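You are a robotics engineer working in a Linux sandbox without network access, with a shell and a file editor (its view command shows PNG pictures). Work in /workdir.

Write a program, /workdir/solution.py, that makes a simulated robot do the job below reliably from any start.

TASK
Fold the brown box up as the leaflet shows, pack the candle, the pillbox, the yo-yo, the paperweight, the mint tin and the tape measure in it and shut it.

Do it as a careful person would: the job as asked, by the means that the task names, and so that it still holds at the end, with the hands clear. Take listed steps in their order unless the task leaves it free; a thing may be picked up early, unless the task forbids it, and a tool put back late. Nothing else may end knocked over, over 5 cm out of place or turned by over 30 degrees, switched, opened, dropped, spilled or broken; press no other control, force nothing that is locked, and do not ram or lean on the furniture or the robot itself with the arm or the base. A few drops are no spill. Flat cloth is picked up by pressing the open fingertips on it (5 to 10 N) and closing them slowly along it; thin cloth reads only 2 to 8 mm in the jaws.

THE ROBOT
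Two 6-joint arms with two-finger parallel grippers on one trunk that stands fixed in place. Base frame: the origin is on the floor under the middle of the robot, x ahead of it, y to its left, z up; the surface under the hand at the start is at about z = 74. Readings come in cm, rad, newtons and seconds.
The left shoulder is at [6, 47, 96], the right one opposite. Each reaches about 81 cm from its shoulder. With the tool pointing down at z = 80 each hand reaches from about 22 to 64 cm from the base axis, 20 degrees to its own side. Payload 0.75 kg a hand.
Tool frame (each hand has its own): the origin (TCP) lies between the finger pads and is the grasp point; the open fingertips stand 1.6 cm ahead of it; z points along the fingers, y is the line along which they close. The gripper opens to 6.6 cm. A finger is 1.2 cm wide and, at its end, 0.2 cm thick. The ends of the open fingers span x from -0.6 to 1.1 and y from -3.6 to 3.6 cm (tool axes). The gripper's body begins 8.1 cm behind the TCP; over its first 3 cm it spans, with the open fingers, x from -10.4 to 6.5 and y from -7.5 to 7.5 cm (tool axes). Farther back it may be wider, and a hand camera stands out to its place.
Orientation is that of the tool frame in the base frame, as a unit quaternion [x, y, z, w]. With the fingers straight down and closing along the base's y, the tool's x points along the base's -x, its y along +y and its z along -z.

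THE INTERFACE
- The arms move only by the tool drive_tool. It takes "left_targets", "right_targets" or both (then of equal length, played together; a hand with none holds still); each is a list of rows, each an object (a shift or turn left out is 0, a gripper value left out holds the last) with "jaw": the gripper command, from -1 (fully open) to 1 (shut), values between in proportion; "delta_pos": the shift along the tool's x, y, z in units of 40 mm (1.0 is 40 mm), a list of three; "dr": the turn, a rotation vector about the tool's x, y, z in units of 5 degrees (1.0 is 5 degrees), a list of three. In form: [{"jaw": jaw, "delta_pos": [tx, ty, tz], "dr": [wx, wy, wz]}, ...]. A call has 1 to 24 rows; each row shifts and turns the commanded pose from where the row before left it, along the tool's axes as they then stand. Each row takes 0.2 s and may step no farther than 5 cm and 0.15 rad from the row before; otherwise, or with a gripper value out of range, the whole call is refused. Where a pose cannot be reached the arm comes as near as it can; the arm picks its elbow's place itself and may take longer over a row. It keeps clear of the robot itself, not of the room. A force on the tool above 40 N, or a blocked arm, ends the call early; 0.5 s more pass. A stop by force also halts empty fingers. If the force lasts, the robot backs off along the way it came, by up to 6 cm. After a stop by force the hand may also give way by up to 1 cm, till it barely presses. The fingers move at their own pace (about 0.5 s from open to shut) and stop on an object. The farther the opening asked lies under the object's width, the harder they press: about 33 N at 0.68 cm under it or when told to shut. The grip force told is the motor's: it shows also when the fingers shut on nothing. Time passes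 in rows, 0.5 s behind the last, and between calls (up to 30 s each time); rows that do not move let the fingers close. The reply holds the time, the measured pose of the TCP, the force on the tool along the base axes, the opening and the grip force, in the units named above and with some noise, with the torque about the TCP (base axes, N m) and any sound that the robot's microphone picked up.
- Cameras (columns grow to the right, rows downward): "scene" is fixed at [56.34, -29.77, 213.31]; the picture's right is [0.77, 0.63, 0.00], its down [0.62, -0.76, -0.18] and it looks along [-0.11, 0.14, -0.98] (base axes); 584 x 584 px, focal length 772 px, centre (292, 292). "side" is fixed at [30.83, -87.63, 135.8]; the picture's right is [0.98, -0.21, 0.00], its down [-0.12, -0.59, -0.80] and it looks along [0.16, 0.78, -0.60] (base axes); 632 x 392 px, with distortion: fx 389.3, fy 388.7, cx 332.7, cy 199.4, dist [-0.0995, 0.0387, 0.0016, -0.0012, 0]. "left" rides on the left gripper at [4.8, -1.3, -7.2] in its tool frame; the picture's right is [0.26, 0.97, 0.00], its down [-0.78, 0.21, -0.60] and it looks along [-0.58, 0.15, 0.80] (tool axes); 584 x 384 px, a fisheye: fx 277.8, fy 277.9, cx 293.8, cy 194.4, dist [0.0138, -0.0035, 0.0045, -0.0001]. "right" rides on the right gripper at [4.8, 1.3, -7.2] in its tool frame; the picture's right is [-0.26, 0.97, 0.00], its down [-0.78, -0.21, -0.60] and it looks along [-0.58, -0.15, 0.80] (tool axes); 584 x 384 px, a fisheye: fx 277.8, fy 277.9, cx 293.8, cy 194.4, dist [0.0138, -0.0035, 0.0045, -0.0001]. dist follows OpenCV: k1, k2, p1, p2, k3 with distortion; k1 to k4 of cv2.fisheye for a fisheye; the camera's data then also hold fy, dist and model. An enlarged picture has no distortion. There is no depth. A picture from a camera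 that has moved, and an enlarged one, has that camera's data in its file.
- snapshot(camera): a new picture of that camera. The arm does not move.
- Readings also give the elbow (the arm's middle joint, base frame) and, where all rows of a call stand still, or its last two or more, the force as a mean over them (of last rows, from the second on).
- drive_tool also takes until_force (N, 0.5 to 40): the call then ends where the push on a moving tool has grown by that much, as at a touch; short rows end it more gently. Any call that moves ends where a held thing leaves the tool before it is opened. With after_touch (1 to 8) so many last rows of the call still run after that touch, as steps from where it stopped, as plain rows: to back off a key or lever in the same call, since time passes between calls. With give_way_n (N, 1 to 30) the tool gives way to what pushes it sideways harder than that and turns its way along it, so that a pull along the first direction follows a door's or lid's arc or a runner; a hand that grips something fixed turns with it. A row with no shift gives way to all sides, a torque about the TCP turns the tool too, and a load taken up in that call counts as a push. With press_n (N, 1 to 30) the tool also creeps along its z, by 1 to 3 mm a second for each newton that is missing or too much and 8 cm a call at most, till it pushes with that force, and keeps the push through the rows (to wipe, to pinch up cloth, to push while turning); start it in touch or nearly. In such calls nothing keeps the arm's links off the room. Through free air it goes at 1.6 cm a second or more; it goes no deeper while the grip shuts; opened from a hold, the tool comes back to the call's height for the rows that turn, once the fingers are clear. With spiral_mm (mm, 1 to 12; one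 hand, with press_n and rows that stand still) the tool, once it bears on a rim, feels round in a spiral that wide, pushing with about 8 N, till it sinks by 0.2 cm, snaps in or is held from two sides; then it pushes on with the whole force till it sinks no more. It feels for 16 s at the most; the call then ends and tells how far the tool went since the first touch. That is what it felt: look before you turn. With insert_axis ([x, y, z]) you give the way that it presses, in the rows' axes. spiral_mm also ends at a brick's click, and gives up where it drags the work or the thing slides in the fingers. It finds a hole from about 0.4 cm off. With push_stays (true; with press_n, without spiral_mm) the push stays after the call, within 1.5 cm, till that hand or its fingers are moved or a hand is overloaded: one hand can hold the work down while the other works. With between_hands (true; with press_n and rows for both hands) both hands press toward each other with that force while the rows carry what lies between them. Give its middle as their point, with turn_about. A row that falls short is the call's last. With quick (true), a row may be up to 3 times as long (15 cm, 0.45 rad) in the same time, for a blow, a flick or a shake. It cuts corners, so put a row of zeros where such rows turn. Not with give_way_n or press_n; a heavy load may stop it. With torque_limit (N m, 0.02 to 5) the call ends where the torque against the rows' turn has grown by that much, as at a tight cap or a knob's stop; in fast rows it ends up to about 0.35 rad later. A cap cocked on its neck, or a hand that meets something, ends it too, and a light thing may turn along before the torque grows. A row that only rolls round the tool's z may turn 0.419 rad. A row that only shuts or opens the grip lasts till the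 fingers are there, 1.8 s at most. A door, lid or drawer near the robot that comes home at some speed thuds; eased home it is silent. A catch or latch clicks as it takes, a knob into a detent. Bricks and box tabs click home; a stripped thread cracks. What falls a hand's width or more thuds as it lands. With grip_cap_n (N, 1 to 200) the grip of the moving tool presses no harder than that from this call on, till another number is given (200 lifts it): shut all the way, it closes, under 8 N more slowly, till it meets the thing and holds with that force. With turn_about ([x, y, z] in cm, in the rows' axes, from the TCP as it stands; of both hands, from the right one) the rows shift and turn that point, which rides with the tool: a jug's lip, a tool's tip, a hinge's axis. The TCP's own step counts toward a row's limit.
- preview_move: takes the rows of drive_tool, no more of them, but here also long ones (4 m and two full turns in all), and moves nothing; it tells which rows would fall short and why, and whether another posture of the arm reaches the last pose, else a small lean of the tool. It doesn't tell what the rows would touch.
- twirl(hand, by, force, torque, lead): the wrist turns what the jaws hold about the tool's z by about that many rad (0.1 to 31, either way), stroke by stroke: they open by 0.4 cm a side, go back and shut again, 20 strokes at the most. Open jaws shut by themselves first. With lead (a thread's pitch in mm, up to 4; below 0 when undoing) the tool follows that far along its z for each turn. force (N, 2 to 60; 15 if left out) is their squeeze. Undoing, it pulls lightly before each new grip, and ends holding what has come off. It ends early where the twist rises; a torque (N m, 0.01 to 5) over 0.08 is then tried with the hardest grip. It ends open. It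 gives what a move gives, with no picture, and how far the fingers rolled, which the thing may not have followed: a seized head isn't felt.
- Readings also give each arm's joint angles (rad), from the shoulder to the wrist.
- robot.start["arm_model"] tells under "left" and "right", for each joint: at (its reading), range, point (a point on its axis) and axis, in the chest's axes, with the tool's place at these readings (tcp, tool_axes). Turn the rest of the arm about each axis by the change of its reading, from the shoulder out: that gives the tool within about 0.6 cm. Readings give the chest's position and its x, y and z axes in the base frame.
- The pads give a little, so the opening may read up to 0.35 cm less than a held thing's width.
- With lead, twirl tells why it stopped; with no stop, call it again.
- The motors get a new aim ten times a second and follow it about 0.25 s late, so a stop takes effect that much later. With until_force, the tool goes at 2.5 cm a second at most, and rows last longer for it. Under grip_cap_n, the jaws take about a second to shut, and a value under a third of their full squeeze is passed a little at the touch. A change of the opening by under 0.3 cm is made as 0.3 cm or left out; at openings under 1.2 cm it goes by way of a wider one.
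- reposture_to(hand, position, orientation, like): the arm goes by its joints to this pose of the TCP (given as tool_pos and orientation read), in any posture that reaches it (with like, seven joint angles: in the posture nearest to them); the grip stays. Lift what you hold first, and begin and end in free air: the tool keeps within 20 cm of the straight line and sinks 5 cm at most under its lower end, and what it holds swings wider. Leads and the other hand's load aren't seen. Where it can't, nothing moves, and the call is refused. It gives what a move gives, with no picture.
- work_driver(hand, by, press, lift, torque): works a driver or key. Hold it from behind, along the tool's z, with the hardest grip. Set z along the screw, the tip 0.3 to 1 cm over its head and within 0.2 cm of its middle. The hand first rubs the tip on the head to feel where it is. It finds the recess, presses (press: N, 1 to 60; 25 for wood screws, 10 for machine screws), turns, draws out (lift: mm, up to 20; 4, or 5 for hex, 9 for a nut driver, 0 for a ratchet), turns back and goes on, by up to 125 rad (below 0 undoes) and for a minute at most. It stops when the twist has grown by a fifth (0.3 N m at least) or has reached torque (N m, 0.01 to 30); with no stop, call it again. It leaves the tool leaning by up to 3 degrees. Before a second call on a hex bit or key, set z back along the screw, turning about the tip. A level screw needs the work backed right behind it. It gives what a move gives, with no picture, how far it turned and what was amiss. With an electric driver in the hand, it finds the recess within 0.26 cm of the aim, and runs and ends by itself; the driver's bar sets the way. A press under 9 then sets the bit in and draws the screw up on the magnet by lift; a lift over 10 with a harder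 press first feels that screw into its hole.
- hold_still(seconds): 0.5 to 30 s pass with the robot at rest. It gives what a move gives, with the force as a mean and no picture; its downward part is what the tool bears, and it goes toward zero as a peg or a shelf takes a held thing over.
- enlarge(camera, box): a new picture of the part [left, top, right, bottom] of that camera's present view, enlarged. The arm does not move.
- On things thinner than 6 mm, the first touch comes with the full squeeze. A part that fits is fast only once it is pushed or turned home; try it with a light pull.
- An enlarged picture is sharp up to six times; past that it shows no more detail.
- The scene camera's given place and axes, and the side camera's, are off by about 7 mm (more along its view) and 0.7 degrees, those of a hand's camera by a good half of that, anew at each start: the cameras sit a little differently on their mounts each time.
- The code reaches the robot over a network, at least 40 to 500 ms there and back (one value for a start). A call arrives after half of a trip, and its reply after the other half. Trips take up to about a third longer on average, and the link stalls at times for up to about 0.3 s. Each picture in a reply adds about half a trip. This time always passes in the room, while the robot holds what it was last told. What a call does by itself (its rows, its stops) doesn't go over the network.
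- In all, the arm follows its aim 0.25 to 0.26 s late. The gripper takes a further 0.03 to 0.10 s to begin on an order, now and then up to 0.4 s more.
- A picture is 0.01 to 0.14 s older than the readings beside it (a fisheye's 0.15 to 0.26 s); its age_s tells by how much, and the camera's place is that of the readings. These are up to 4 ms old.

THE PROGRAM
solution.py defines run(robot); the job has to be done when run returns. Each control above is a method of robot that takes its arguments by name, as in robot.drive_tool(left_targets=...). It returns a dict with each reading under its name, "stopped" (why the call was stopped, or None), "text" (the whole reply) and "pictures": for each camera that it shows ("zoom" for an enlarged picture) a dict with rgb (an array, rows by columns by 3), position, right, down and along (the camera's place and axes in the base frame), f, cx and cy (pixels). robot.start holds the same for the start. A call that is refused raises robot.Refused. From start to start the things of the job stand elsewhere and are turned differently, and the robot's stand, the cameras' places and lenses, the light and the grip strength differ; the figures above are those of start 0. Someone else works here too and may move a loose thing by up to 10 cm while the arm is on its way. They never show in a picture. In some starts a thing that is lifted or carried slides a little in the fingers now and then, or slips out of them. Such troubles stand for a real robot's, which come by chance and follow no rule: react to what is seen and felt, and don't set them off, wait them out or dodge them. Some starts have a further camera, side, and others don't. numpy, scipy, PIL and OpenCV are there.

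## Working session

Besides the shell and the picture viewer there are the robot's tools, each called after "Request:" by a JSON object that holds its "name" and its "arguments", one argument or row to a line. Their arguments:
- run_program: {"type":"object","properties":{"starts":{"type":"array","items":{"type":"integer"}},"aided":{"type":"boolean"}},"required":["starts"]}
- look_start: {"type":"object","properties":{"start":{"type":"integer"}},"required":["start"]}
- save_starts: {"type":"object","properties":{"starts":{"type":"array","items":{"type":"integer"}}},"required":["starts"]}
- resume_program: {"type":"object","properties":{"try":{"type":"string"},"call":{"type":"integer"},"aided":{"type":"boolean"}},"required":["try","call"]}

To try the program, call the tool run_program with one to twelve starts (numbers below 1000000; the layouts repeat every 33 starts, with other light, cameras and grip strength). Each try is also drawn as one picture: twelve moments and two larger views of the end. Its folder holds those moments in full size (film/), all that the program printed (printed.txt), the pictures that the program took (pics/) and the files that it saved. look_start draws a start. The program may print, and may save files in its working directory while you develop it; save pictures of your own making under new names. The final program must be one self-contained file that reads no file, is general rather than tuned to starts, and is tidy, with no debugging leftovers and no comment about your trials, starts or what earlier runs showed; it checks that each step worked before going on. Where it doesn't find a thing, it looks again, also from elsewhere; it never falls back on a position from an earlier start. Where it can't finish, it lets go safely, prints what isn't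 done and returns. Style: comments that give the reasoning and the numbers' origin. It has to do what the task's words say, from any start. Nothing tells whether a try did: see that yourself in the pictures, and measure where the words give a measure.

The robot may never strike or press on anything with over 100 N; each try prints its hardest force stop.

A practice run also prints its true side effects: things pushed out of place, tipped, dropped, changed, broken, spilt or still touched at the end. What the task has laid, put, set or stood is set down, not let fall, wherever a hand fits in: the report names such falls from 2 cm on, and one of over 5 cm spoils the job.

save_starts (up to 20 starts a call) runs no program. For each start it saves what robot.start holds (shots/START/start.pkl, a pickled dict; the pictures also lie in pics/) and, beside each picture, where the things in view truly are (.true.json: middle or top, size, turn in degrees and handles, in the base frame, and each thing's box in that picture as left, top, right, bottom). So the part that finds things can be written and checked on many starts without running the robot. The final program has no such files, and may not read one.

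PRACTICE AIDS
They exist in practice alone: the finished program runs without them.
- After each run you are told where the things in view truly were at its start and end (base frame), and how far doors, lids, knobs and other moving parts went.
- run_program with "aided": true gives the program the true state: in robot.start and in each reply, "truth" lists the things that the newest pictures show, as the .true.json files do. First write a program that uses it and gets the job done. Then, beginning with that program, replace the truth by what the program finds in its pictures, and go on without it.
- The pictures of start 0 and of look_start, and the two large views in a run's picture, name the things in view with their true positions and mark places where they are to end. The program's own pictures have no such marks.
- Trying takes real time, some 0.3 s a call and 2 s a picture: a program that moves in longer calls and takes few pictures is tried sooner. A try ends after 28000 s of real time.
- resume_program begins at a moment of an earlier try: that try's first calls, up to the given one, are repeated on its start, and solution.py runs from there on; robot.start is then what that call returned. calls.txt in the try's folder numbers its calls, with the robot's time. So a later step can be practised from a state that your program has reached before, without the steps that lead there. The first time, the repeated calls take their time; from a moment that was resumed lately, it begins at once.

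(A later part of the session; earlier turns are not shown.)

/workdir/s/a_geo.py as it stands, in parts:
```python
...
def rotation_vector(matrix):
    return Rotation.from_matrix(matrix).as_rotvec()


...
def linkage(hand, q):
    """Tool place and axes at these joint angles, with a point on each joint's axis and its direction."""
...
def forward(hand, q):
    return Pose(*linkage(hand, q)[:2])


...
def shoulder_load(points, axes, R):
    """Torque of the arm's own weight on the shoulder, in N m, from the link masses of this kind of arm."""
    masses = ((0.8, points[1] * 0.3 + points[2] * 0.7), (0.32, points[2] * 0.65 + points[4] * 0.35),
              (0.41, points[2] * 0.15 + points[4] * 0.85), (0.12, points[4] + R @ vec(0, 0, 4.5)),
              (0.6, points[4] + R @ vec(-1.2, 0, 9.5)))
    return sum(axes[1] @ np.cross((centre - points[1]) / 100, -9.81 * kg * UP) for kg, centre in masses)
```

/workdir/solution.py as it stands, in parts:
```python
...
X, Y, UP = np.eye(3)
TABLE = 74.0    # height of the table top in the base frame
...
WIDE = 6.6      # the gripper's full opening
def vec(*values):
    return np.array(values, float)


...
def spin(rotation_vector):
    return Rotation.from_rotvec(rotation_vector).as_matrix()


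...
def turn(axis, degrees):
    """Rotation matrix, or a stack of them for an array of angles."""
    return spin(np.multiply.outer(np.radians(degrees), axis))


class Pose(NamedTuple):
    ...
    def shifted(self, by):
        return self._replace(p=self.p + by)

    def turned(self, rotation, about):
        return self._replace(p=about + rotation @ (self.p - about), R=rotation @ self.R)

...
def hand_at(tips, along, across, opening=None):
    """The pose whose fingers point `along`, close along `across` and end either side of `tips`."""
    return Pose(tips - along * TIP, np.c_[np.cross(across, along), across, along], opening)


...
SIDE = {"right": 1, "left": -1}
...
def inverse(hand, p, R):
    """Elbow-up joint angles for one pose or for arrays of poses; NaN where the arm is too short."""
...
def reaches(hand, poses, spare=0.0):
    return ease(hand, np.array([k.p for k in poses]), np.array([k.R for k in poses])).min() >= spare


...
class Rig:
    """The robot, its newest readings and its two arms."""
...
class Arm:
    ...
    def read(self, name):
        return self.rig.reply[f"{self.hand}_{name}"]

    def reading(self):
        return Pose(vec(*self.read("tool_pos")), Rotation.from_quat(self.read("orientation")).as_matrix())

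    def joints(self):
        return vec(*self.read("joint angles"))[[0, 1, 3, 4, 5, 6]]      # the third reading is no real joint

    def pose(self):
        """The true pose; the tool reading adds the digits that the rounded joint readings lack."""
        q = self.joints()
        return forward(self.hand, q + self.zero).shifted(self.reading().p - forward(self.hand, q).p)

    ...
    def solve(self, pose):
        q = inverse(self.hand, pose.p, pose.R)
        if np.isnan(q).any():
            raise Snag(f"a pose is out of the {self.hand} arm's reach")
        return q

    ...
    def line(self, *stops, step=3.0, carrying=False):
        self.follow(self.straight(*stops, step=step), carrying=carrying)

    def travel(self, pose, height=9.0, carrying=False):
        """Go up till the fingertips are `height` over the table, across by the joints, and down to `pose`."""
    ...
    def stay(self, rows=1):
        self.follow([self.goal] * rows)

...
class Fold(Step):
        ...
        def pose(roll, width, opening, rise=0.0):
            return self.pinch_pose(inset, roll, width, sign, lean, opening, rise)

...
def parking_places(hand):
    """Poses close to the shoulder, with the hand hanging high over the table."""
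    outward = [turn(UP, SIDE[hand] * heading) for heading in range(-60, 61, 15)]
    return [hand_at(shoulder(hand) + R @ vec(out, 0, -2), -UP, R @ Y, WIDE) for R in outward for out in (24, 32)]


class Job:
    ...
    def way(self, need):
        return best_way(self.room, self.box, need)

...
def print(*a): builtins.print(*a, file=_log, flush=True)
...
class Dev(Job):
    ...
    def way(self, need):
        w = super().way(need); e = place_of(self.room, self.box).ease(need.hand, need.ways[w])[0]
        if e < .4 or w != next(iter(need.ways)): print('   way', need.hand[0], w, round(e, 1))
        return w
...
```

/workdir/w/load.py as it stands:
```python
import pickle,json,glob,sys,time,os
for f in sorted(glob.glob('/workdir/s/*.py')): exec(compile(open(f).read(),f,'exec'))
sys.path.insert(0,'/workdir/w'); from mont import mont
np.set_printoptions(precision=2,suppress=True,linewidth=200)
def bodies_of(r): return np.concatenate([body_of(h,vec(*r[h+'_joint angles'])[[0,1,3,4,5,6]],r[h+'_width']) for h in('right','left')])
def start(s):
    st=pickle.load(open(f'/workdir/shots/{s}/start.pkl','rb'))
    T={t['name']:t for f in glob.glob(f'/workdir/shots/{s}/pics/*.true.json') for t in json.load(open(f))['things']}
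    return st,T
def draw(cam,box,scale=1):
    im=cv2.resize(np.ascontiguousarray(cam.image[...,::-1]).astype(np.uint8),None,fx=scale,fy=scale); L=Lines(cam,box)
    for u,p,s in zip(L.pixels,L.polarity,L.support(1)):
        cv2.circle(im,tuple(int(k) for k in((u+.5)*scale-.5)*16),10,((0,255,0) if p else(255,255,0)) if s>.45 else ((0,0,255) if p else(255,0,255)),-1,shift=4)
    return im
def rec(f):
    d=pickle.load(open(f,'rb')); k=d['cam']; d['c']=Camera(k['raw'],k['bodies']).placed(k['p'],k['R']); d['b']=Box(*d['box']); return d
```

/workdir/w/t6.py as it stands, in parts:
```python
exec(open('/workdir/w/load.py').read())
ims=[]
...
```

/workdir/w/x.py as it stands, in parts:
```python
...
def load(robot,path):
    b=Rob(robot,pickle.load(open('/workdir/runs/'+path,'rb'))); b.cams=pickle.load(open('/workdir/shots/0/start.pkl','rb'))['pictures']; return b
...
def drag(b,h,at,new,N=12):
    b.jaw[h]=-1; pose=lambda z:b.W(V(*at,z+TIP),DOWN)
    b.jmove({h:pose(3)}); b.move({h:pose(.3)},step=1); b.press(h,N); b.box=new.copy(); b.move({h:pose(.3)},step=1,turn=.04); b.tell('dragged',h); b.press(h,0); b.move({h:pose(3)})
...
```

```bash
cd /workdir; awk '$1>=52 && $1<=140' runs/055_start0/trace.txt | cut -c1-170 | sed 's/  */ /g'; grep -n "def settle" -A22 w/lib1.py; grep -n "fric" w/lib1.py | head -20
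```

```text
53 69 r 20 Q [ 1.64 -1.78 19.63] e [-0. 0.12 -0.12] F [-11. -8. -3.] p0 w6.6/6.59 f0.0 way [-1 1 -1 1 1 -1] b [ 0 0 -5 1 5 3]
54 73 r 18 Q [11.87 -0. 7.34] e [-0.15 0.09 -0.43] F [6. 4. 3.] p0 w6.6/6.59 f0.1 way [-1 1 1 1 -1 -1] b [ 0 0 -5 1 5 3]
56 74 r 3 [11.87 -0. 0.94] e [-0.04 0.12 -0.06] F [1. 2. 4.] p0 w6.6/6.59 f0.0 way [-1 1 1 1 -1 -1] b [ 0 0 -5 1 5 3]
57 75 r 1 [11.87 -0. 0.94] e [-0.08 0.06 -0.34] F [ 6. 4. -1.] p0 w6.6/6.59 f0.0 way [ 1 -1 1 -1 -1 -1] b [ 0 0 -5 1 5 20]
58 76 r 1 [11.87 -0. 0.94] e [-0.1 0.01 -0.35] F [22. 16. -3.] p0 w6.6/6.59 f0.2 way [ 1 -1 1 -1 -1 -1] b [ 0 -9 -5 1 5 20]
59 77 r 1 [11.87 -0. 0.94] e [0.29 0.19 0.7 ] F [-2. -1. -2.] p0 w6.6/6.59 f0.0 way [-1 -1 -1 -1 1 -1] b [ 0 -12 -5 1 5 20]
60 78 r 2 [11.87 -0. 0.24] e [0.33 0.22 0.29] F [-5. -4. 11.] p0 w6.6/6.51 f0.0 way [-1 1 0 -1 -1 -1] b [ 0 -12 -5 1 5 20]
61 78 r 1 [11.85 -0. 0.18] e [0.29 0.23 0.19] F [14. 9. 13.] p5 w6.6/6.59 f0.1 way [ 1 1 1 -1 -1 1] b [ 0 -12 -5 1 5 20]
62 80 r 2 [11.85 -0. 0.18] e [0.26 0.22 0.2 ] F [-3. -4. 16.] p12 w6.6/6.55 f0.1 way [ 1 1 1 -1 -1 1] b [ 0 -12 -5 1 5 20]
63 80 r 2 [11.85 -0. 0.18] e [0.26 0.22 0.19] F [-4. -4. 24.] p21 w6.6/6.55 f0.1 way [ 1 1 1 -1 -1 1] b [ 0 -12 -5 1 5 20]
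64 86 r 2 [11.85 -0. 0.18] e [-0. 0.2 0.15] F [-6. -5. 27.] p21 w0.0/5.85 f9.4 way [ 1 1 1 -1 -1 1] b [ 0 -12 -5 1 5 20]
65 89 r 7 [10.99 -0. 2.51] e [-0.29 0.21 -0.18] F [ 7. 7. 17.] p21 w0.0/4.77 f6.5 way [ 1 1 1 -1 1 1] b [ 0 -12 -5 1 5 20]
66 91 r 2 [10.99 -0. 2.51] e [-0.87 -0.27 -0.89] F [-1. -2. -1.] p0 w0.0/1.63 f0.1 way [ 1 1 1 -1 1 1] b [ 0 -12 -5 1 5 20]
67 92 r 1 [10.99 -0. 2.51] e [-0.69 -0.36 -0.78] F [1. 1. 4.] p0 w0.0/0.0 f1.1 way [ 1 1 1 -1 1 1] b [ 0 -12 -5 1 5 20]
68 94 r 6 [12.17 -0. 1.17] e [0.14 0.1 0.12] F [-13. -9. 3.] p0 w6.6/6.59 f0.2 way [-1 1 -1 1 1 -1] b [ 0 -12 -5 1 5 20]
69 99 r 20 Q [-7.5 -5.86 19.98] e [-0.58 -0.41 -0.23] F [8. 7. 1.] p0 w6.6/6.59 f0.1 way [ 1 -1 1 1 1 1] b [ 0 -12 -5 1 5 20]
70 101 r 10 Q [-19.9 -12.08 20. ] e [-0.62 -0.41 -0.44] F [6. 7. 1.] p0 w6.6/6.59 f0.0 way [ 1 -1 1 1 1 1] b [ 0 -12 -5 1 5 20]
72 107 r 20 Q [ 4.3 -1.17 15.88] e [-0.03 0.02 -0.05] F [-10. -8. -1.] p0 w6.6/6.59 f0.2 way [-1 1 -1 1 1 -1] b [ 0 -12 -5 1 5 20]
73 109 r 11 Q [11.45 0. 7.3 ] e [-0.23 -0.05 -0.5 ] F [1. 2. 4.] p0 w6.6/6.59 f0.1 way [-1 1 1 1 -1 -1] b [ 0 -12 -5 1 5 20]
75 111 r 3 [11.45 0. 0.8 ] e [-0.3 -0.11 -0.37] F [-5. -3. 8.] p0 w6.6/6.59 f0.3 way [-1 1 1 1 -1 -1] b [ 0 -12 -5 1 5 20]
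76 112 r 1 [11.45 0. 0.8 ] e [ 0.07 -0.03 -0.01] F [-14. -11. 3.] p0 w6.6/6.59 f0.0 way [ 1 1 -1 -1 1 -1] b [ 0 -12 -5 1 5 20]
77 113 r 1 [11.45 0. 0.3 ] e [ 0.21 -0.01 0.23] F [-14. -11. 12.] p5 w6.6/6.59 f1.0 way [ 1 1 0 -1 -1 -1] b [ 0 -12 -5 1 5 20]
78 114 r 2 [11.45 0. 0.3 ] e [0.33 0.04 0.2 ] F [-2. -0. 16.] p8 w6.6/6.59 f0.8 way [ 1 1 0 -1 -1 -1] b [ 0 -12 -5 1 5 20]
79 115 r 2 [11.45 0. 0.3 ] e [0.36 0.06 0.21] F [-1. -1. 18.] p14 w6.6/6.59 f0.7 way [ 1 1 0 -1 -1 -1] b [ 0 -12 -5 1 5 20]
80 116 r 2 [11.45 0. 0.3 ] e [0.38 0.07 0.2 ] F [ 3. 2. 21.] p17 w6.6/6.59 f0.6 way [ 1 1 0 -1 -1 -1] b [ 0 -12 -5 1 5 20]
81 117 r 3 [11.1 -0. 0.3] e [0.36 0.1 0.21] F [13. 9. 21.] p17 w5.1/5.81 f9.0 way [ 1 1 1 -1 -1 0] b [ 0 -12 -5 1 5 20]
82 119 r 6 [10.67 0. 1.25] e [0.29 0.07 0.17] F [10. 9. 18.] p17 w4.5/5.22 f7.9 way [ 1 1 1 -1 -1 1] b [ 0 -12 -5 1 5 20]
83 121 r 6 [9.87 0. 1.82] e [ 0.01 0.07 -0.06] F [ 7. 3. 12.] p17 w3.7/3.63 f0.4 way [ 1 1 1 -1 -1 1] b [ 0 -12 -5 1 5 20]
84 123 r 6 [9.09 0. 1.46] e [0.01 0.02 0.02] F [ 8. 7. 15.] p17 w2.5/2.29 f0.1 way [ 1 1 1 -1 1 1] b [ 0 -12 -5 1 5 20]
85 124 r 6 [8.54 0. 0.85] e [ 0.17 -0.03 0.24] F [ 9. 6. 16.] p17 w0.9/0.96 f8.3 way [ 1 1 1 -1 1 1] b [ 0 -12 -5 1 5 20]
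86 125 r 2 [8.45 0. 0.75] e [ 0.23 -0.03 0.33] F [ 8. 4. 18.] p17 w0.6/0.96 f7.6 way [ 1 1 1 -1 1 1] b [ 0 -12 -5 1 5 20]
87 126 r 2 [8.45 0. 0.75] e [ 0.22 -0.1 0.42] F [6. 5. 7.] p0 w0.6/0.85 f4.5 way [ 1 1 1 -1 1 1] b [ 0 -12 -5 1 5 20]
88 129 r 8 [11.34 -0. 1.39] e [0.15 0.06 0.17] F [-11. -9. 3.] p0 w6.6/6.59 f0.0 way [-1 1 -1 1 1 -1] b [ 0 -12 -5 1 5 20]
89 133 r 20 Q [-10.47 -7.5 19.79] e [-0.59 -0.26 -0.18] F [ 8. 6. -0.] p0 w6.6/6.59 f0.1 way [ 1 -1 1 1 1 1] b [ 0 -12 -5 1 5 20]
90 135 r 7 Q [-19.31 -11.79 20. ] e [-0.71 -0.29 -0.44] F [ 7. 6. -0.] p0 w6.6/6.59 f0.1 way [ 1 -1 1 1 1 1] b [ 0 -12 -5 1 5 20]
92 141 r 20 Q [ 9.34 -0. 8.5 ] e [-0.23 -0.31 -0.61] F [0. 1. 4.] p0 w6.6/6.59 f0.0 way [-1 1 1 -1 -1 1] b [ 0 -12 -5 1 5 20]
94 142 r 3 [ 9.34 -0. 2. ] e [-0.32 -0.28 -0.33] F [-1. -0. 8.] p0 w6.6/6.59 f0.0 way [-1 1 1 -1 -1 1] b [ 0 -12 -5 1 5 20]
95 143 r 1 [ 9.34 -0. 2. ] e [-0.08 -0.14 -0.28] F [-9. -9. 3.] p0 w6.6/6.59 f0.0 way [-1 1 -1 1 1 -1] b [ 0 -12 -5 1 7 20]
96 144 r 1 [ 9.34 -0. 2. ] e [0.02 0.08 0.14] F [ 0. -1. -7.] p0 w6.6/6.59 f0.1 way [-1 -1 -1 1 1 -1] b [ 0 -12 -11 1 7 20]
97 144 r 1 [ 9.34 -0. 1.5 ] e [0.31 0.21 0.2 ] F [-9. -8. 12.] p5 w6.6/6.59 f0.0 way [-1 1 -1 -1 -1 1] b [ 0 -12 -11 1 7 20]
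98 145 r 2 [ 9.34 -0. 1.5 ] e [0.38 0.23 0.19] F [-8. -6. 13.] p8 w6.6/6.59 f0.0 way [-1 1 -1 -1 -1 1] b [ 0 -12 -11 1 7 20]
99 146 r 2 [ 9.34 -0. 1.5 ] e [0.36 0.24 0.17] F [-8. -7. 20.] p16 w6.6/6.55 f0.0 way [-1 1 -1 -1 -1 1] b [ 0 -12 -11 1 7 20]
100 147 r 2 [ 9.34 -0. 1.5 ] e [0.35 0.24 0.17] F [-6. -7. 19.] p18 w6.6/6.51 f0.0 way [-1 1 -1 -1 -1 1] b [ 0 -12 -11 1 7 20]
101 148 r 2 [ 9.34 -0. 1.5 ] e [0.37 0.24 0.17] F [ 0. 2. 22.] p21 w6.6/6.55 f0.2 way [-1 1 -1 -1 -1 1] b [ 0 -12 -11 1 7 20]
102 150 r 3 [9.07 0. 1.4 ] e [0.17 0.24 0.05] F [12. 11. 20.] p21 w5.2/5.33 f0.1 way [ 1 1 1 -1 -1 1] b [ 0 -12 -11 1 7 20]
103 152 r 6 [ 8.11 -0. 1.51] e [0.27 0.23 0.13] F [10. 10. 17.] p21 w4.1/4.22 f0.0 way [ 1 1 1 -1 -1 1] b [ 0 -12 -11 1 7 20]
104 153 r 6 [7.41 0. 1.19] e [0.27 0.24 0.11] F [ 8. 8. 19.] p21 w2.5/2.63 f3.7 way [ 1 1 1 -1 -1 1] b [ 0 -12 -11 1 7 20]
105 155 r 4 [7.04 0. 0.93] e [0.55 0.2 0.3 ] F [12. 10. 16.] p21 w1.6/1.96 f9.4 way [ 1 1 1 -1 -1 1] b [ 0 -12 -11 1 7 20]
106 156 r 2 [7.04 0. 0.93] e [0.4 0.15 0.37] F [8. 5. 9.] p0 w1.6/1.81 f6.0 way [ 1 1 1 -1 -1 1] b [ 0 -12 -11 1 7 20]
107 158 r 8 [9.44 0. 1.39] e [0.07 0.24 0.04] F [-10. -9. 2.] p0 w6.6/6.59 f0.0 way [-1 1 -1 1 1 -1] b [ 0 -12 -11 1 7 20]
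108 163 r 20 Q [ 0.9 -31.6 17.82] e [-0.89 0.57 -0.46] F [12. 2. -2.] p0 w6.6/6.59 f0.0 way [-1 -1 1 1 1 1] b [ 0 -12 -11 1 7 20]
109 165 r 8 Q [ -8.7 -38.76 20. ] e [-0.86 0.78 -0.67] F [11. -3. -2.] p0 w6.6/6.59 f0.0 way [-1 -1 1 1 1 1] b [ 0 -12 -11 1 7 20]
111 171 r 20 Q [ 10.71 -13.13 13.94] e [-0.31 0.62 -0.07] F [-12. -6. 2.] p0 w3.0/3.0 f0.0 way [ 1 1 -1 1 1 -1] b [ 0 -12 -11 1 7 20]
112 173 r 8 Q [10.47 0. 9.63] e [-0.27 0.51 0.11] F [-13. -11. 1.] p0 w3.0/3.0 f0.2 way [ 1 1 -1 1 1 -1] b [ 0 -12 -11 1 7 20]
114 175 r 5 [10.47 0. 2.63] e [-0.63 0.28 -0.7 ] F [1. 2. 4.] p0 w3.0/3.0 f0.1 way [ 1 1 1 1 -1 -1] b [ 0 -12 -11 1 7 20]
115 176 r 2 [10.47 0. 2.63] e [-0.76 0.24 -0.87] F [1. 0. 6.] p0 w0.0/0.18 f33.0 way [ 1 1 1 1 -1 -1] b [ 0 -12 -11 1 7 20]
116 178 r 4 [10.47 0. 2.63] e [-0.28 0.48 0.16] F [-16. -11. 2.] p0 w0.0/0.18 f32.8 way [-1 1 -1 1 1 1] b [ 0 -12 -11 1 7 20]
117 179 r 2 [10.47 0. 2.63] e [-0.18 0.49 0.13] F [-3. -2. 2.] p0 w3.0/3.0 f0.0 way [-1 1 -1 1 1 1] b [ 0 -12 -11 1 7 20]
118 184 r 20 Q [ 10.43 -26.6 17.53] e [-0.53 0.35 -0.3 ] F [14. 2. -1.] p0 w6.6/6.59 f0.0 way [-1 -1 1 1 -1 1] b [ 0 -12 -11 1 7 20]
119 187 r 15 Q [ -3.09 -42.28 20. ] e [-0.47 0.61 -0.65] F [10. -3. 1.] p0 w6.6/6.59 f0.1 way [-1 -1 1 1 -1 1] b [ 0 -12 -11 1 7 20]
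121 192 r 20 Q [-11.87 0. 9. ] e [ 0.3 0.62 -0.14] F [-4. -8. 2.] p0 w6.6/6.59 f0.1 way [ 1 1 -1 -1 -1 -1] b [ 0 -12 -11 1 7 20]
122 193 r 2 Q [-11.87 0. 7.34] e [-0.21 -0.45 -0.82] F [1. 2. 4.] p0 w6.6/6.59 f0.0 way [ 1 1 1 -1 -1 1] b [ 0 -12 -11 1 7 20]
124 195 r 3 [-11.87 0. 0.94] e [-0.37 -0.49 -0.44] F [-2. -3. 14.] p0 w6.6/6.59 f0.3 way [ 1 1 1 -1 -1 1] b [ 0 -12 -11 1 7 20]
125 196 r 1 [-11.87 0. 0.94] e [0.01 0.28 0.12] F [ 1. 2. -8.] p0 w6.6/6.59 f0.0 way [-1 -1 -1 1 1 -1] b [ 0 -12 -11 1 7 20]
126 196 r 1 [-11.87 0. 0.94] e [-0.15 -0.33 -0.03] F [ 5. 8. -7.] p0 w6.6/6.59 f0.2 way [-1 -1 1 1 1 -1] b [ -6 -12 -11 1 7 20]
127 197 r 1 [-11.87 0. 0.94] e [ 0.1 0.07 -0.04] F [-4. -8. 4.] p0 w6.6/6.59 f0.1 way [-1 1 -1 1 1 -1] b [ -6 -12 -11 1 7 20]
128 198 r 2 [-11.87 0. 0.24] e [0.2 0.29 0.28] F [-6. -8. 19.] p0 w6.6/6.59 f0.7 way [-1 1 -1 -1 -1 1] b [ -6 -12 -11 1 7 20]
129 199 r 1 [-11.85 -0. 0.18] e [0.17 0.28 0.12] F [-5. -9. 12.] p5 w6.6/6.59 f0.0 way [-1 1 -1 1 1 -1] b [ -6 -12 -11 1 7 20]
130 200 r 2 [-11.85 -0. 0.18] e [0.18 0.28 0.1 ] F [-4. -7. 18.] p12 w6.6/6.59 f0.1 way [-1 1 -1 1 1 -1] b [ -6 -12 -11 1 7 20]
131 201 r 2 [-11.85 -0. 0.18] e [0.17 0.28 0.08] F [-3. -5. 22.] p20 w6.6/6.59 f0.0 way [-1 1 -1 1 1 -1] b [ -6 -12 -11 1 7 20]
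132 202 r 2 [-11.85 -0. 0.18] e [0.17 0.28 0.08] F [-2. -4. 22.] p24 w6.6/6.59 f0.0 way [-1 1 -1 1 1 -1] b [ -6 -12 -11 1 7 20]
133 203 r 2 [-11.85 -0. 0.18] e [0.17 0.27 0.08] F [-5. -8. 25.] p27 w6.6/6.59 f0.1 way [-1 1 -1 1 1 -1] b [ -6 -12 -11 1 7 20]
134 209 r 2 [-11.85 -0. 0.18] e [0.22 0.29 0.08] F [-2. -5. 25.] p27 w0.0/6.22 f9.4 way [-1 1 -1 1 1 -1] b [ -6 -12 -11 1 7 20]
135 211 r 7 [-10.94 0. 2.64] e [ 0.51 0.37 -0.2 ] F [ -8. -10. 24.] p27 w0.0/5.29 f5.0 way [-1 1 -1 1 1 -1] b [ -6 -12 -11 1 7 20]
136 213 r 2 [-10.94 0. 2.64] e [ 0.1 0.39 -0.06] F [-5. -5. 1.] p0 w0.0/3.44 f0.0 way [-1 1 -1 1 1 -1] b [ -6 -12 -11 1 7 20]
137 213 r 1 [-10.94 0. 2.64] e [0.07 0.37 0.09] F [-8. -7. 2.] p0 w0.0/2.15 f0.0 way [-1 1 -1 1 1 -1] b [ -6 -12 -11 1 7 20]
138 216 r 8 [-11.99 -0. 1.17] e [-0.03 -0.24 0.12] F [ 7. 9. -7.] p0 w6.6/6.4 f0.0 way [ 1 -1 1 -1 -1 1] b [ -6 -12 -11 1 7 20]
139 220 r 20 Q [ 0.22 -34.47 18.26] e [-0.95 -0.3 -0.3 ] F [11. 0. -2.] p0 w6.6/6.4 f0.1 way [-1 -1 1 -1 1 1] b [ -6 -12 -11 1 7 20]
140 222 r 5 Q [ -2.84 -42.59 20. ] e [-1.12 -0.04 -0.46] F [ 7. -2. -2.] p0 w6.6/6.4 f0.0 way [-1 -1 1 -1 1 1] b [ -6 -12 -11 1 7 20]
104:    def settle(s,hands,tol=.08,n=5):
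105-        for _ in range(n):
106-            todo=[h for h in hands if np.linalg.norm(s.err(h))>tol]
107-            if not todo: break
108-            for h in todo:
109-                e=ik(h,*s.goal[h])-ik(h,*s.pose(h)); big=abs(e)>V(1,1,1,3,3,6)/1000
110-                rev=big&(np.sign(e)!=np.sign(s.way[h]))
111-                s.way[h][rev]=np.sign(e[rev])*.6
112-                s.bias[h][(e>0).astype(int),np.arange(6)]+=np.where(big&~rev,e,0)
113-            s.play({h:[s.goal[h]] for h in todo})
114-    def grip(s,h,width,**kw):
115-        s.jaw[h]=float(np.clip(1-2*width/6.6,-1,1)); s.play({h:[s.goal[h]]*3},**kw)
116-    def pic(s,cam,box=None,tag=''):
117-        r=s.robot.snapshot(camera=cam) if box is None else s.robot.enlarge(camera=cam,box=[int(b) for b in box])
118-        s.see(r); p=r['pictures'][cam if box is None else 'zoom']; s.ncall+=1
119-        s.pics.append(dict(cam=cam,tag=tag,p=p,box=s.box.copy(),off=dict(s.off),mount=dict(s.mount),r={k:v for k,v in s.r.items() if k not in('truth','pictures')},truth=dict(s.truth)))
120-        if tag: cv2.imwrite(f'p{len(s.pics):02d}_{tag}.png',p['rgb'][...,::-1])
121-        return p
122-    def zoom(s,cam,P,cm=12,tag='z'):
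123-        c=Cam(s.cams[cam]); uv=c.project(P); r=max(cm/2*c.f/np.linalg.norm(P-c.pos),20); h,w=c.img.shape[:2]
124-        return s.pic(cam,[max(0,uv[0]-r*w/h),max(0,uv[1]-r),min(w,uv[0]+r*w/h),min(h,uv[1]+r)],tag)
125-    def save(s): pickle.dump(dict(log=s.log,pics=s.pics),open('log.pkl','wb'))
126-    def angles(s): return {n[10:].replace('right ','-').replace('left ','+'):x['now'] for n,x in s.truth.items() if 'now' in x and abs(x['now'])>.5}
```

```bash
cd /workdir
cat > w/exp_servo.py <<'E'

import pickle
def run(robot):
    rig = Rig(robot); log = []; rng = np.random.default_rng(1)
    def rec(arm, kind):
        r = arm.reading(); log.append(dict(hand=arm.hand, kind=kind, cmd=inverse(arm.hand, arm.sent.p, arm.sent.R), meas=inverse(arm.hand, r.p, r.R), q=arm.joints(), goal=arm.solve(arm.goal), way=arm.way.copy(), F=arm.read('ft_force'), err=arm.pose().p - arm.goal.p))
    for arm in rig.arms:
        s = SIDE[arm.hand]; n = 0
        while n < 8:
            p = hand_at(vec(rng.uniform(30, 54), -s * rng.uniform(8, 30), TABLE + 12), -UP, turn(UP, rng.uniform(-100, 100)) @ Y, WIDE)
            p = p.turned(spin(np.r_[rng.normal(0, .2, 2), 0]), p.tips)
            if not reaches(arm.hand, [p, p.shifted(5 * UP)], 1): continue
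            n += 1
            try:
                arm.travel(p.shifted(5 * UP), 18); rec(arm, 'quick')
                arm.line(p); rec(arm, 'line')
                arm.stay(); rec(arm, 'stay')
                for k in range(3):
                    arm.line(p.shifted(rng.normal(0, .35, 3))); rec(arm, 'small')
                arm.stay(); rec(arm, 'stay')
                arm.line(p.shifted(vec(*rng.normal(0, 1.2, 2), 1.5)), step=.6); rec(arm, 'slow')
            except Snag as e: print(e)
        arm.travel(parking_places(arm.hand)[8], 20)
    pickle.dump(log, open('servo.pkl', 'wb'))
E
cat s/*.py w/exp_servo.py > solution.py
```

```text
(no output)
```

Request:
{"name": "run_program", "arguments": {
  "starts": [0,1,5,7],
  "aided": true
}}

```text
start 0: the program ran to its end; ended at 175 s after 133 calls; force stops 0; side effects: none; picture: runs/056_start0/film.png
truly, at the start (base frame, cm): brown box middle [41.4, -15.2, 74.1], turned -172.0 degrees; candle middle [34.2, 22.2, 76.2], turned -90.0 degrees; brown box inside top [41.5, -15.3, 74.3], turned -172.0 degrees; pillbox middle [34.2, 13.2, 75.8], turned -90.0 degrees; yo-yo middle [43.2, 22.1, 76.2], turned -90.0 degrees; paperweight middle [43.2, 13.1, 75.9], turned -90.0 degrees; mint tin middle [52.2, 22.1, 75.7], turned -90.0 degrees; tape measure middle [51.9, 13.1, 75.7], turned -90.0 degrees; blue kit board middle [43.2, 17.6, 74.4], turned -90.0 degrees; brown box right front ear middle [27.7, -5.7, 74.1], turned to -0.0 degrees (shut 90.0, open 0.0); brown box wall top middle [39.7, -1.8, 74.1], turned to -0.0 degrees (shut 90.0, open 0.0); brown box front wall middle [40.0, -4.3, 74.1], turned to -0.0 degrees (shut 90.0, open 0.0); brown box inner wall middle [39.3, 0.8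, 74.1], turned to 0.0 degrees (shut 90.0, open 0.0); brown box right side middle [29.1, -16.8, 74.1], turned to 0.0 degrees (shut 90.0, open 0.0); brown box left front ear middle [52.3, -2.4, 74.1], turned to -0.0 degrees (shut 90.0, open 0.0); brown box right back ear middle [30.6, -27.6, 74.1], turned to 0.0 degrees (shut 90.0, open 0.0)
truly, at the end (base frame, cm): brown box middle [41.4, -15.2, 74.1], turned -172.0 degrees; candle middle [34.2, 22.2, 76.2], turned -90.0 degrees; brown box inside top [41.5, -15.3, 74.3], turned -172.0 degrees; pillbox middle [34.2, 13.2, 75.8], turned -90.0 degrees; yo-yo middle [43.2, 22.1, 76.2], turned -90.0 degrees; paperweight middle [43.2, 13.1, 75.9], turned -90.0 degrees; mint tin middle [52.2, 22.1, 75.7], turned -90.0 degrees; tape measure middle [51.9, 13.1, 75.7], turned -90.0 degrees; brown box right lid wing middle [33.0, -38.1, 74.1], turned to 0.0 degrees (shut 90.0, open 0.0); brown box lid flap middle [45.6, -46.2, 74.1], turned to 0.0 degrees (shut 90.0, open 0.0); brown box lid middle [44.3, -36.3, 74.1], turned to 0.0 degrees (shut 90.0, open 0.0); brown box right back ear middle [30.6, -27.6, 74.1], turned to 0.0 degrees (shut 90.0, open 0.0); brown box back wall middle [42.9, -26.0, 74.1], turned to -0.0 degrees (shut 90.0, open 0.0); brown box left lid wing middle [55.7, -35.1, 74.1], turned to 0.0 degrees (shut 90.0, open 0.0); brown box right side middle [29.1, -16.8, 74.1], turned to 0.0 degrees (shut 90.0, open 0.0); blue kit board middle [43.2, 17.6, 74.4], turned -90.0 degrees
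truly, parts that move: brown box right front ear turns from 90 (shut) to 0 (open) degrees: -0 at the start, -0 to -0 on the way, -0 at the end; brown box wall top turns from 90 (shut) to 0 (open) degrees: -0 at the start, -0 to -0 on the way, -0 at the end; brown box front wall turns from 90 (shut) to 0 (open) degrees: -0 at the start, -0 to -0 on the way, -0 at the end; brown box inner wall turns from 90 (shut) to 0 (open) degrees: 0 at the start, 0 to 0 on the way, 0 at the end; brown box right side turns from 90 (shut) to 0 (open) degrees: 0 at the start, 0 to 0 on the way, 0 at the end; brown box left front ear turns from 90 (shut) to 0 (open) degrees: -0 at the start, -0 to -0 on the way, -0 at the end; brown box right back ear turns from 90 (shut) to 0 (open) degrees: 0 at the start, 0 to 0 on the way, 0 at the end; brown box back wall turns from 90 (shut) to 0 (open) degrees: -0 at the start, -0 to -0 on the way, -0 at the end

start 1: the program ran to its end; ended at 171 s after 133 calls; force stops 0; side effects: none; picture: runs/056_start1/film.png
truly, at the start (base frame, cm): brown box middle [44.0, -12.8, 74.1], turned 177.0 degrees; candle middle [52.3, 16.7, 76.2], turned 95.0 degrees; brown box inside top [43.9, -13.0, 74.3], turned 177.0 degrees; pillbox middle [51.5, 25.7, 75.8], turned 95.0 degrees; yo-yo middle [43.3, 15.9, 76.2], turned 95.0 degrees; paperweight middle [42.5, 24.9, 75.9], turned 95.0 degrees; mint tin middle [34.3, 15.1, 75.7], turned 95.0 degrees; tape measure middle [33.8, 24.1, 75.7], turned 95.0 degrees; brown box right front ear middle [32.2, -1.0, 74.1], turned to -0.0 degrees (shut 90.0, open 0.0); brown box right side middle [31.6, -12.1, 74.1], turned to 0.0 degrees (shut 90.0, open 0.0); blue kit board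 middle [42.9, 20.4, 74.4], turned 95.0 degrees; brown box front wall middle [44.6, -1.9, 74.1], turned to -0.0 degrees (shut 90.0, open 0.0); brown box wall top middle [44.7, 0.7, 74.1], turned to -0.0 degrees (shut 90.0, open 0.0); brown box right back ear middle [30.9, -23.0, 74.1], turned to 0.0 degrees (shut 90.0, open 0.0); brown box inner wall middle [44.9, 3.2, 74.1], turned to 0.0 degrees (shut 90.0, open 0.0); brown box back wall middle [43.3, -23.7, 74.1], turned to -0.0 degrees (shut 90.0, open 0.0)
truly, at the end (base frame, cm): brown box middle [44.0, -12.8, 74.1], turned 177.0 degrees; candle middle [52.3, 16.7, 76.2], turned 95.0 degrees; brown box inside top [43.9, -13.0, 74.3], turned 177.0 degrees; pillbox middle [51.5, 25.7, 75.8], turned 95.0 degrees; yo-yo middle [43.3, 15.9, 76.2], turned 95.0 degrees; paperweight middle [42.5, 24.9, 75.9], turned 95.0 degrees; mint tin middle [34.3, 15.1, 75.7], turned 95.0 degrees; tape measure middle [33.8, 24.1, 75.7], turned 95.0 degrees; brown box lid flap middle [42.1, -44.1, 74.1], turned to 0.0 degrees (shut 90.0, open 0.0); brown box right lid wing middle [31.3, -33.8, 74.1], turned to 0.0 degrees (shut 90.0, open 0.0); brown box lid middle [42.7, -34.1, 74.1], turned to 0.0 degrees (shut 90.0, open 0.0); brown box right back ear middle [30.9, -23.0, 74.1], turned to 0.0 degrees (shut 90.0, open 0.0); brown box back wall middle [43.3, -23.7, 74.1], turned to -0.0 degrees (shut 90.0, open 0.0); brown box left lid wing middle [54.1, -35.1, 74.1], turned to 0.0 degrees (shut 90.0, open 0.0); blue kit board middle [42.9, 20.4, 74.4], turned 95.0 degrees; towel basket middle [63.5, 49.0, 77.5], turned -90.0 degrees
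truly, parts that move: brown box right front ear turns from 90 (shut) to 0 (open) degrees: -0 at the start, -0 to -0 on the way, -0 at the end; brown box right side turns from 90 (shut) to 0 (open) degrees: 0 at the start, 0 to 0 on the way, 0 at the end; brown box front wall turns from 90 (shut) to 0 (open) degrees: -0 at the start, -0 to -0 on the way, -0 at the end; brown box wall top turns from 90 (shut) to 0 (open) degrees: -0 at the start, -0 to -0 on the way, -0 at the end; brown box right back ear turns from 90 (shut) to 0 (open) degrees: 0 at the start, 0 to 0 on the way, 0 at the end; brown box inner wall turns from 90 (shut) to 0 (open) degrees: 0 at the start, 0 to 0 on the way, 0 at the end; brown box back wall turns from 90 (shut) to 0 (open) degrees: -0 at the start, -0 to -0 on the way, -0 at the end; brown box lid turns from 90 (shut) to 0 (open) degrees: 0 at the start, 0 to 0 on the way, 0 at the end

start 5: the program ran to its end; ended at 179 s after 133 calls; force stops 0; side effects: none; picture: runs/056_start5/film.png
truly, at the start (base frame, cm): brown box middle [40.5, -11.8, 74.1], turned -169.0 degrees; candle middle [34.0, 22.4, 76.2], turned -89.0 degrees; brown box inside top [40.6, -11.9, 74.3], turned -169.0 degrees; pillbox middle [34.2, 13.4, 75.8], turned -89.0 degrees; yo-yo middle [43.0, 22.6, 76.2], turned -89.0 degrees; paperweight middle [43.2, 13.6, 75.9], turned -89.0 degrees; mint tin middle [52.0, 22.8, 75.7], turned -89.0 degrees; tape measure middle [51.9, 13.8, 75.7], turned -89.0 degrees; brown box right side middle [28.3, -14.1, 74.1], turned to 0.0 degrees (shut 90.0, open 0.0); brown box front wall middle [38.4, -1.0, 74.1], turned to -0.0 degrees (shut 90.0, open 0.0); brown box right front ear middle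 [26.2, -3.2, 74.1], turned to -0.0 degrees (shut 90.0, open 0.0); brown box wall top middle [37.9, 1.5, 74.1], turned to -0.0 degrees (shut 90.0, open 0.0); blue kit board middle [43.1, 18.1, 74.4], turned -89.0 degrees; brown box inner wall middle [37.4, 4.0, 74.1], turned to 0.0 degrees (shut 90.0, open 0.0); brown box right back ear middle [30.4, -24.8, 74.1], turned to 0.0 degrees (shut 90.0, open 0.0); brown box back wall middle [42.6, -22.5, 74.1], turned to -0.0 degrees (shut 90.0, open 0.0)
truly, at the end (base frame, cm): brown box middle [40.5, -11.8, 74.1], turned -169.0 degrees; candle middle [34.0, 22.4, 76.2], turned -89.0 degrees; brown box inside top [40.6, -11.9, 74.3], turned -169.0 degrees; pillbox middle [34.2, 13.4, 75.8], turned -89.0 degrees; yo-yo middle [43.0, 22.6, 76.2], turned -89.0 degrees; paperweight middle [43.2, 13.6, 75.9], turned -89.0 degrees; mint tin middle [52.0, 22.8, 75.7], turned -89.0 degrees; tape measure middle [51.9, 13.8, 75.7], turned -89.0 degrees; brown box right lid wing middle [33.4, -35.2, 74.1], turned to 0.0 degrees (shut 90.0, open 0.0); brown box lid flap middle [46.5, -42.5, 74.1], turned to 0.0 degrees (shut 90.0, open 0.0); brown box lid middle [44.6, -32.7, 74.1], turned to 0.0 degrees (shut 90.0, open 0.0); brown box right back ear middle [30.4, -24.8, 74.1], turned to 0.0 degrees (shut 90.0, open 0.0); brown box back wall middle [42.6, -22.5, 74.1], turned to -0.0 degrees (shut 90.0, open 0.0); brown box left lid wing middle [55.9, -30.8, 74.1], turned to 0.0 degrees (shut 90.0, open 0.0); blue kit board middle [43.1, 18.1, 74.4], turned -89.0 degrees; towel basket middle [63.5, 49.0, 77.5], turned -90.0 degrees
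truly, parts that move: brown box right side turns from 90 (shut) to 0 (open) degrees: 0 at the start, 0 to 0 on the way, 0 at the end; brown box front wall turns from 90 (shut) to 0 (open) degrees: -0 at the start, -0 to -0 on the way, -0 at the end; brown box right front ear turns from 90 (shut) to 0 (open) degrees: -0 at the start, -0 to -0 on the way, -0 at the end; brown box wall top turns from 90 (shut) to 0 (open) degrees: -0 at the start, -0 to -0 on the way, -0 at the end; brown box inner wall turns from 90 (shut) to 0 (open) degrees: 0 at the start, 0 to 0 on the way, 0 at the end; brown box right back ear turns from 90 (shut) to 0 (open) degrees: 0 at the start, 0 to 0 on the way, 0 at the end; brown box back wall turns from 90 (shut) to 0 (open) degrees: -0 at the start, -0 to -0 on the way, -0 at the end; brown box lid turns from 90 (shut) to 0 (open) degrees: 0 at the start, 0 to 0 on the way, 0 at the end

start 7: the program ran to its end; ended at 172 s after 133 calls; force stops 0; side effects: none; picture: runs/056_start7/film.png
truly, at the start (base frame, cm): brown box middle [39.7, -10.1, 74.1], turned 170.0 degrees; candle middle [35.0, 25.9, 76.2], turned -92.0 degrees; brown box inside top [39.6, -10.2, 74.3], turned 170.0 degrees; pillbox middle [34.6, 16.9, 75.8], turned -92.0 degrees; yo-yo middle [44.0, 25.5, 76.2], turned -92.0 degrees; paperweight middle [43.6, 16.5, 75.9], turned -92.0 degrees; mint tin middle [53.0, 25.1, 75.7], turned -92.0 degrees; tape measure middle [52.3, 16.1, 75.7], turned -92.0 degrees; blue kit board middle [43.8, 21.0, 74.4], turned -92.0 degrees; brown box right side middle [27.4, -8.0, 74.1], turned to 0.0 degrees (shut 90.0, open 0.0); brown box right front ear middle [29.3, 3.1, 74.1], turned to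 -0.0 degrees (shut 90.0, open 0.0); towel basket middle [63.5, 49.0, 77.5], turned -90.0 degrees; dishtowel middle [66.2, 47.7, 76.5], its own corners [[66.6, 60.6, 74.5], [59.3, 46.8, 74.7], [72.2, 36.1, 74.5], [72.6, 49.0, 76.1]], 22% lying open; brown box front wall middle [41.5, 0.7, 74.1], turned to -0.0 degrees (shut 90.0, open 0.0); brown box wall top middle [41.9, 3.3, 74.1], turned to -0.0 degrees (shut 90.0, open 0.0); brown box right back ear middle [25.6, -18.7, 74.1], turned to 0.0 degrees (shut 90.0, open 0.0)
truly, at the end (base frame, cm): brown box middle [39.7, -10.1, 74.1], turned 170.0 degrees; candle middle [35.0, 25.9, 76.2], turned -92.0 degrees; brown box inside top [39.6, -10.2, 74.3], turned 170.0 degrees; pillbox middle [34.6, 16.9, 75.8], turned -92.0 degrees; yo-yo middle [44.0, 25.5, 76.2], turned -92.0 degrees; paperweight middle [43.6, 16.5, 75.9], turned -92.0 degrees; mint tin middle [53.0, 25.1, 75.7], turned -92.0 degrees; tape measure middle [52.3, 16.1, 75.7], turned -92.0 degrees; brown box lid flap middle [34.4, -40.9, 74.1], turned to 0.0 degrees (shut 90.0, open 0.0); brown box lid middle [36.1, -31.1, 74.1], turned to 0.0 degrees (shut 90.0, open 0.0); brown box right lid wing middle [24.7, -29.4, 74.1], turned to 0.0 degrees (shut 90.0, open 0.0); brown box left lid wing middle [47.3, -33.3, 74.1], turned to 0.0 degrees (shut 90.0, open 0.0); brown box back wall middle [37.8, -20.8, 74.1], turned to -0.0 degrees (shut 90.0, open 0.0); brown box right back ear middle [25.6, -18.7, 74.1], turned to 0.0 degrees (shut 90.0, open 0.0); blue kit board middle [43.8, 21.0, 74.4], turned -92.0 degrees; brown box left back ear middle [50.0, -22.9, 74.1], turned to 0.0 degrees (shut 90.0, open 0.0)
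truly, parts that move: brown box right side turns from 90 (shut) to 0 (open) degrees: 0 at the start, 0 to 0 on the way, 0 at the end; brown box right front ear turns from 90 (shut) to 0 (open) degrees: -0 at the start, -0 to -0 on the way, -0 at the end; brown box front wall turns from 90 (shut) to 0 (open) degrees: -0 at the start, -0 to -0 on the way, -0 at the end; brown box wall top turns from 90 (shut) to 0 (open) degrees: -0 at the start, -0 to -0 on the way, -0 at the end; brown box right back ear turns from 90 (shut) to 0 (open) degrees: 0 at the start, 0 to 0 on the way, 0 at the end; brown box left lid wing turns from 90 (shut) to 0 (open) degrees: 0 at the start, 0 to 0 on the way, 0 at the end; brown box lid turns from 90 (shut) to 0 (open) degrees: 0 at the start, 0 to 0 on the way, 0 at the end; brown box back wall turns from 90 (shut) to 0 (open) degrees: -0 at the start, -0 to -0 on the way, -0 at the end
```

```bash
cd /workdir; ls runs | tail -4
```

```text
056_start0
056_start1
056_start5
056_start7
```

```bash
cd /workdir; cat > w/servo.py <<'E'
exec(open('/workdir/w/load.py').read())
for s in (0,1,5,7):
    L=pickle.load(open(f'runs/056_start{s}/servo.pkl','rb'))
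    for h in ('right','left'):
        l=[r for r in L if r['hand']==h]
        print(s,h,' '.join(f"{k}:{np.sqrt(np.mean([r['err']@r['err'] for r in l if r['kind']==k])):.2f}" for k in ('quick','line','stay','small','slow')), 'meanz', np.mean([r['err'][2] for r in l]).round(2))
        out=[]
        for j in range(6):
            A=[];b=[]
            for p,r in zip(l,l[1:]):
                mv=r['meas'][j]-p['meas'][j]
                if r['kind'] in('small','slow','line') and abs(mv)>.002:
                    _,R,pts,ax=linkage(h,r['meas']); ld=shoulder_load(pts,ax,R)-6.6; sg=np.sign(mv)
                    A.append([1,sg]+([ld,sg*ld] if j==1 else [])); b.append((r['cmd'][j]-r['meas'][j])*1000)
            A=np.array(A);b=np.array(b); x=np.linalg.lstsq(A,b,rcond=None)[0]; out.append(f'{x.round(1)}±{np.std(A@x-b):.1f}'.replace('  ',' '))
        print('    ',' '.join(out))
E
python3 w/servo.py
```

```text
0 right quick:0.13 line:0.14 stay:0.19 small:0.22 slow:0.19 meanz -0.05
     [1.3 2.4]±1.3 [-2.7 13.5 -3.3 2.5]±2.2 [-2.5 5.9]±3.9 [-9.6 2.2]±4.1 [0.3 3. ]±3.5 [5.6 2.9]±3.5
0 left quick:0.24 line:0.18 stay:0.17 small:0.22 slow:0.21 meanz -0.08
     [0.1 1.5]±1.6 [-6.6 12.6 -2.6 1.2]±5.3 [2.5 7.2]±4.8 [4.2 1.6]±4.7 [-1.7 3.6]±3.8 [-0.8 1.4]±4.0
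1 right quick:0.14 line:0.13 stay:0.19 small:0.24 slow:0.26 meanz -0.08
     [0.9 2.7]±1.5 [-3.9 13.4 -3.8 0.3]±2.2 [-1.8 7.7]±4.2 [-11.5  0.9]±3.6 [-0.6 3.6]±4.5 [6.1 3.4]±3.2
1 left quick:0.20 line:0.15 stay:0.17 small:0.21 slow:0.18 meanz -0.07
     [0.4 2.7]±1.5 [-7.2 12.8 -1.5 1.2]±4.3 [1.8 6.8]±4.1 [1.7 2.9]±4.3 [-2.3 3.8]±2.8 [-0.9 2.5]±3.5
5 right quick:0.12 line:0.18 stay:0.10 small:0.16 slow:0.16 meanz 0.02
     [1.1 3.1]±0.8 [-2.6 13.8 -3.9 1.1]±2.2 [0.1 6.4]±3.7 [-6.1 -0.5]±5.3 [-2.3 3.1]±3.7 [2.6 2.1]±4.2
5 left quick:0.23 line:0.19 stay:0.18 small:0.22 slow:0.24 meanz -0.07
     [-0.4 1.6]±1.1 [-8.2 13.7 -3.5 1.8]±2.5 [4.9 6.6]±4.3 [5.4 2.3]±4.0 [-3.2 3.2]±3.9 [-3.5 2.5]±3.5
7 right quick:0.22 line:0.18 stay:0.22 small:0.27 slow:0.22 meanz -0.12
     [1.5 1.2]±2.4 [-2.3 13.8 -2.2 1. ]±2.3 [-6.4 6.2]±4.3 [-11.5 -0.5]±4.2 [5.2 2.7]±3.2 [5.6 1.1]±5.9
7 left quick:0.29 line:0.33 stay:0.33 small:0.38 slow:0.36 meanz -0.15
     [0.8 2. ]±2.3 [-8.8 12.4 2.3 0.4]±6.5 [2.7 7. ]±6.9 [10.9 2.1]±3.5 [-1.3 3.3]±5.2 [-4.4 2.8]±3.9
```

```bash
cd /workdir; cat > w/servo2.py <<'E'
exec(open('/workdir/w/load.py').read())
ALL=[]
for s in (0,1,5,7):
    L=pickle.load(open(f'runs/056_start{s}/servo.pkl','rb')); st,_=start(s)
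    for h in ('right','left'):
        l=[r for r in L if r['hand']==h]; p0=vec(*st[h+'_tool_pos']); R0=Rotation.from_quat(st[h+'_orientation']).as_matrix()
        C=[forward(h,r['cmd']) for r in l]; P=np.array([c.p for c in C]); RR=np.array([c.R for c in C]); M=np.array([r['meas'] for r in l])
        mv=np.r_[np.zeros((1,6)),np.diff(M,axis=0)]; ok=(abs(mv)>.002)&np.array([r['kind'] in('small','slow','line') for r in l])[:,None]; sg=np.sign(mv)
        ld=np.array([shoulder_load(*(lambda k:(k[2],k[3],k[1]))(linkage(h,m)))-6.6 for m in M])
        def res(x,full=False):
            T=spin(x[3:6]/1000); q=inverse(h,p0+x[:3]+(P-p0)@T.T,T@RR); e=(q-M)*1000
            e=e-sg*x[6:12]; e[:,1]-=x[12]+x[13]*ld+x[14]*ld*sg[:,1]; e[:,2]-=x[15]
            return e if full else e[ok]
        x=least_squares(res,np.zeros(16)).x; e=res(x,1)
        print(s,h,'T',x[:3],x[3:6].round(0),'straight',(rotation_vector(np.diag([-1.,1,-1])@R0.T)*1000).round(0),'band',x[6:12].round(1),'sh',x[12:].round(1),'sd',np.array([e[ok[:,j],j].std() for j in range(6)]).round(1))
E
python3 w/servo2.py; grep -h "left the tool" runs/055_start0/calls.txt | head -2 | cut -c1-400; python3 -c "
import pickle; s=pickle.load(open('/workdir/shots/0/start.pkl','rb')); print(s['right_orientation'], s['right_tool_pos'], s['right_joint angles'])"
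```

```text
0 right T [-0.19 -0.2   1.12] [ 19. -10.   0.] straight [14. -8. -4.] band [ 2.4 13.5  5.9  1.9  3.   3.2] sh [-24.6  -2.5   2.5  -0.4] sd [1.2 2.1 3.9 2.9 3.2 2.8]
0 left T [-0.02  0.05  0.61] [ -8. -14.  -1.] straight [ -8. -14.   0.] band [ 1.5 12.5  7.2  1.6  3.5  1.8] sh [-19.2  -2.    1.4  -2.5] sd [1.6 5.1 4.6 3.1 3.6 3.4]
1 right T [0.05 0.05 0.86] [19. -8.  0.] straight [18. -8. -6.] band [ 2.7 13.4  7.4  1.1  3.2  3.5] sh [-14.   -1.8   0.4 -10.8] sd [1.5 2.3 3.8 2.8 4.3 2.6]
1 left T [-0.08  0.1   0.62] [ -8. -13.  -0.] straight [-10. -10.   4.] band [ 2.8 12.7  6.8  2.8  3.8  2.8] sh [-21.6  -1.2   1.2  -0.3] sd [1.3 4.3 3.9 3.  2.8 3.2]
5 right T [-0.08 -0.09  1.2 ] [ 19. -17.   0.] straight [ 10. -12.  -4.] band [ 3.2 13.7  6.3  0.3  3.   2.2] sh [-25.7  -2.9   1.2  -4.6] sd [0.8 2.2 3.6 3.2 3.7 3.5]
5 left T [-0.02 -0.01  0.58] [ -6. -15.   1.] straight [ -6. -14.   2.] band [ 1.6 13.5  6.7  1.8  3.1  2.6] sh [-18.9  -2.5   1.9  -2.7] sd [1.2 2.2 3.8 2.4 3.7 3.2]
7 right T [-0.19 -0.2   1.08] [ 22. -12.  -0.] straight [16. -8. -6.] band [ 1.5 13.8  6.1  0.   2.7  1.3] sh [-24.1  -1.9   1.   -2. ] sd [2.1 2.4 4.3 2.1 3.1 4.5]
7 left T [0.01 0.11 0.5 ] [  3. -12.   1.] straight [ -4. -16.   2.] band [ 2.1 12.2  6.9  2.   3.4  3. ] sh [-17.    2.3   0.3   1.9] sd [2.4 6.3 7.  3.  5.  3.8]
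[-0.002, 1.0, -0.007, -0.004] [28.71, -2.78, 106.8] [1.096, 0.579, 0.0, 0.689, 0.0, 1.89, 1.093]
```

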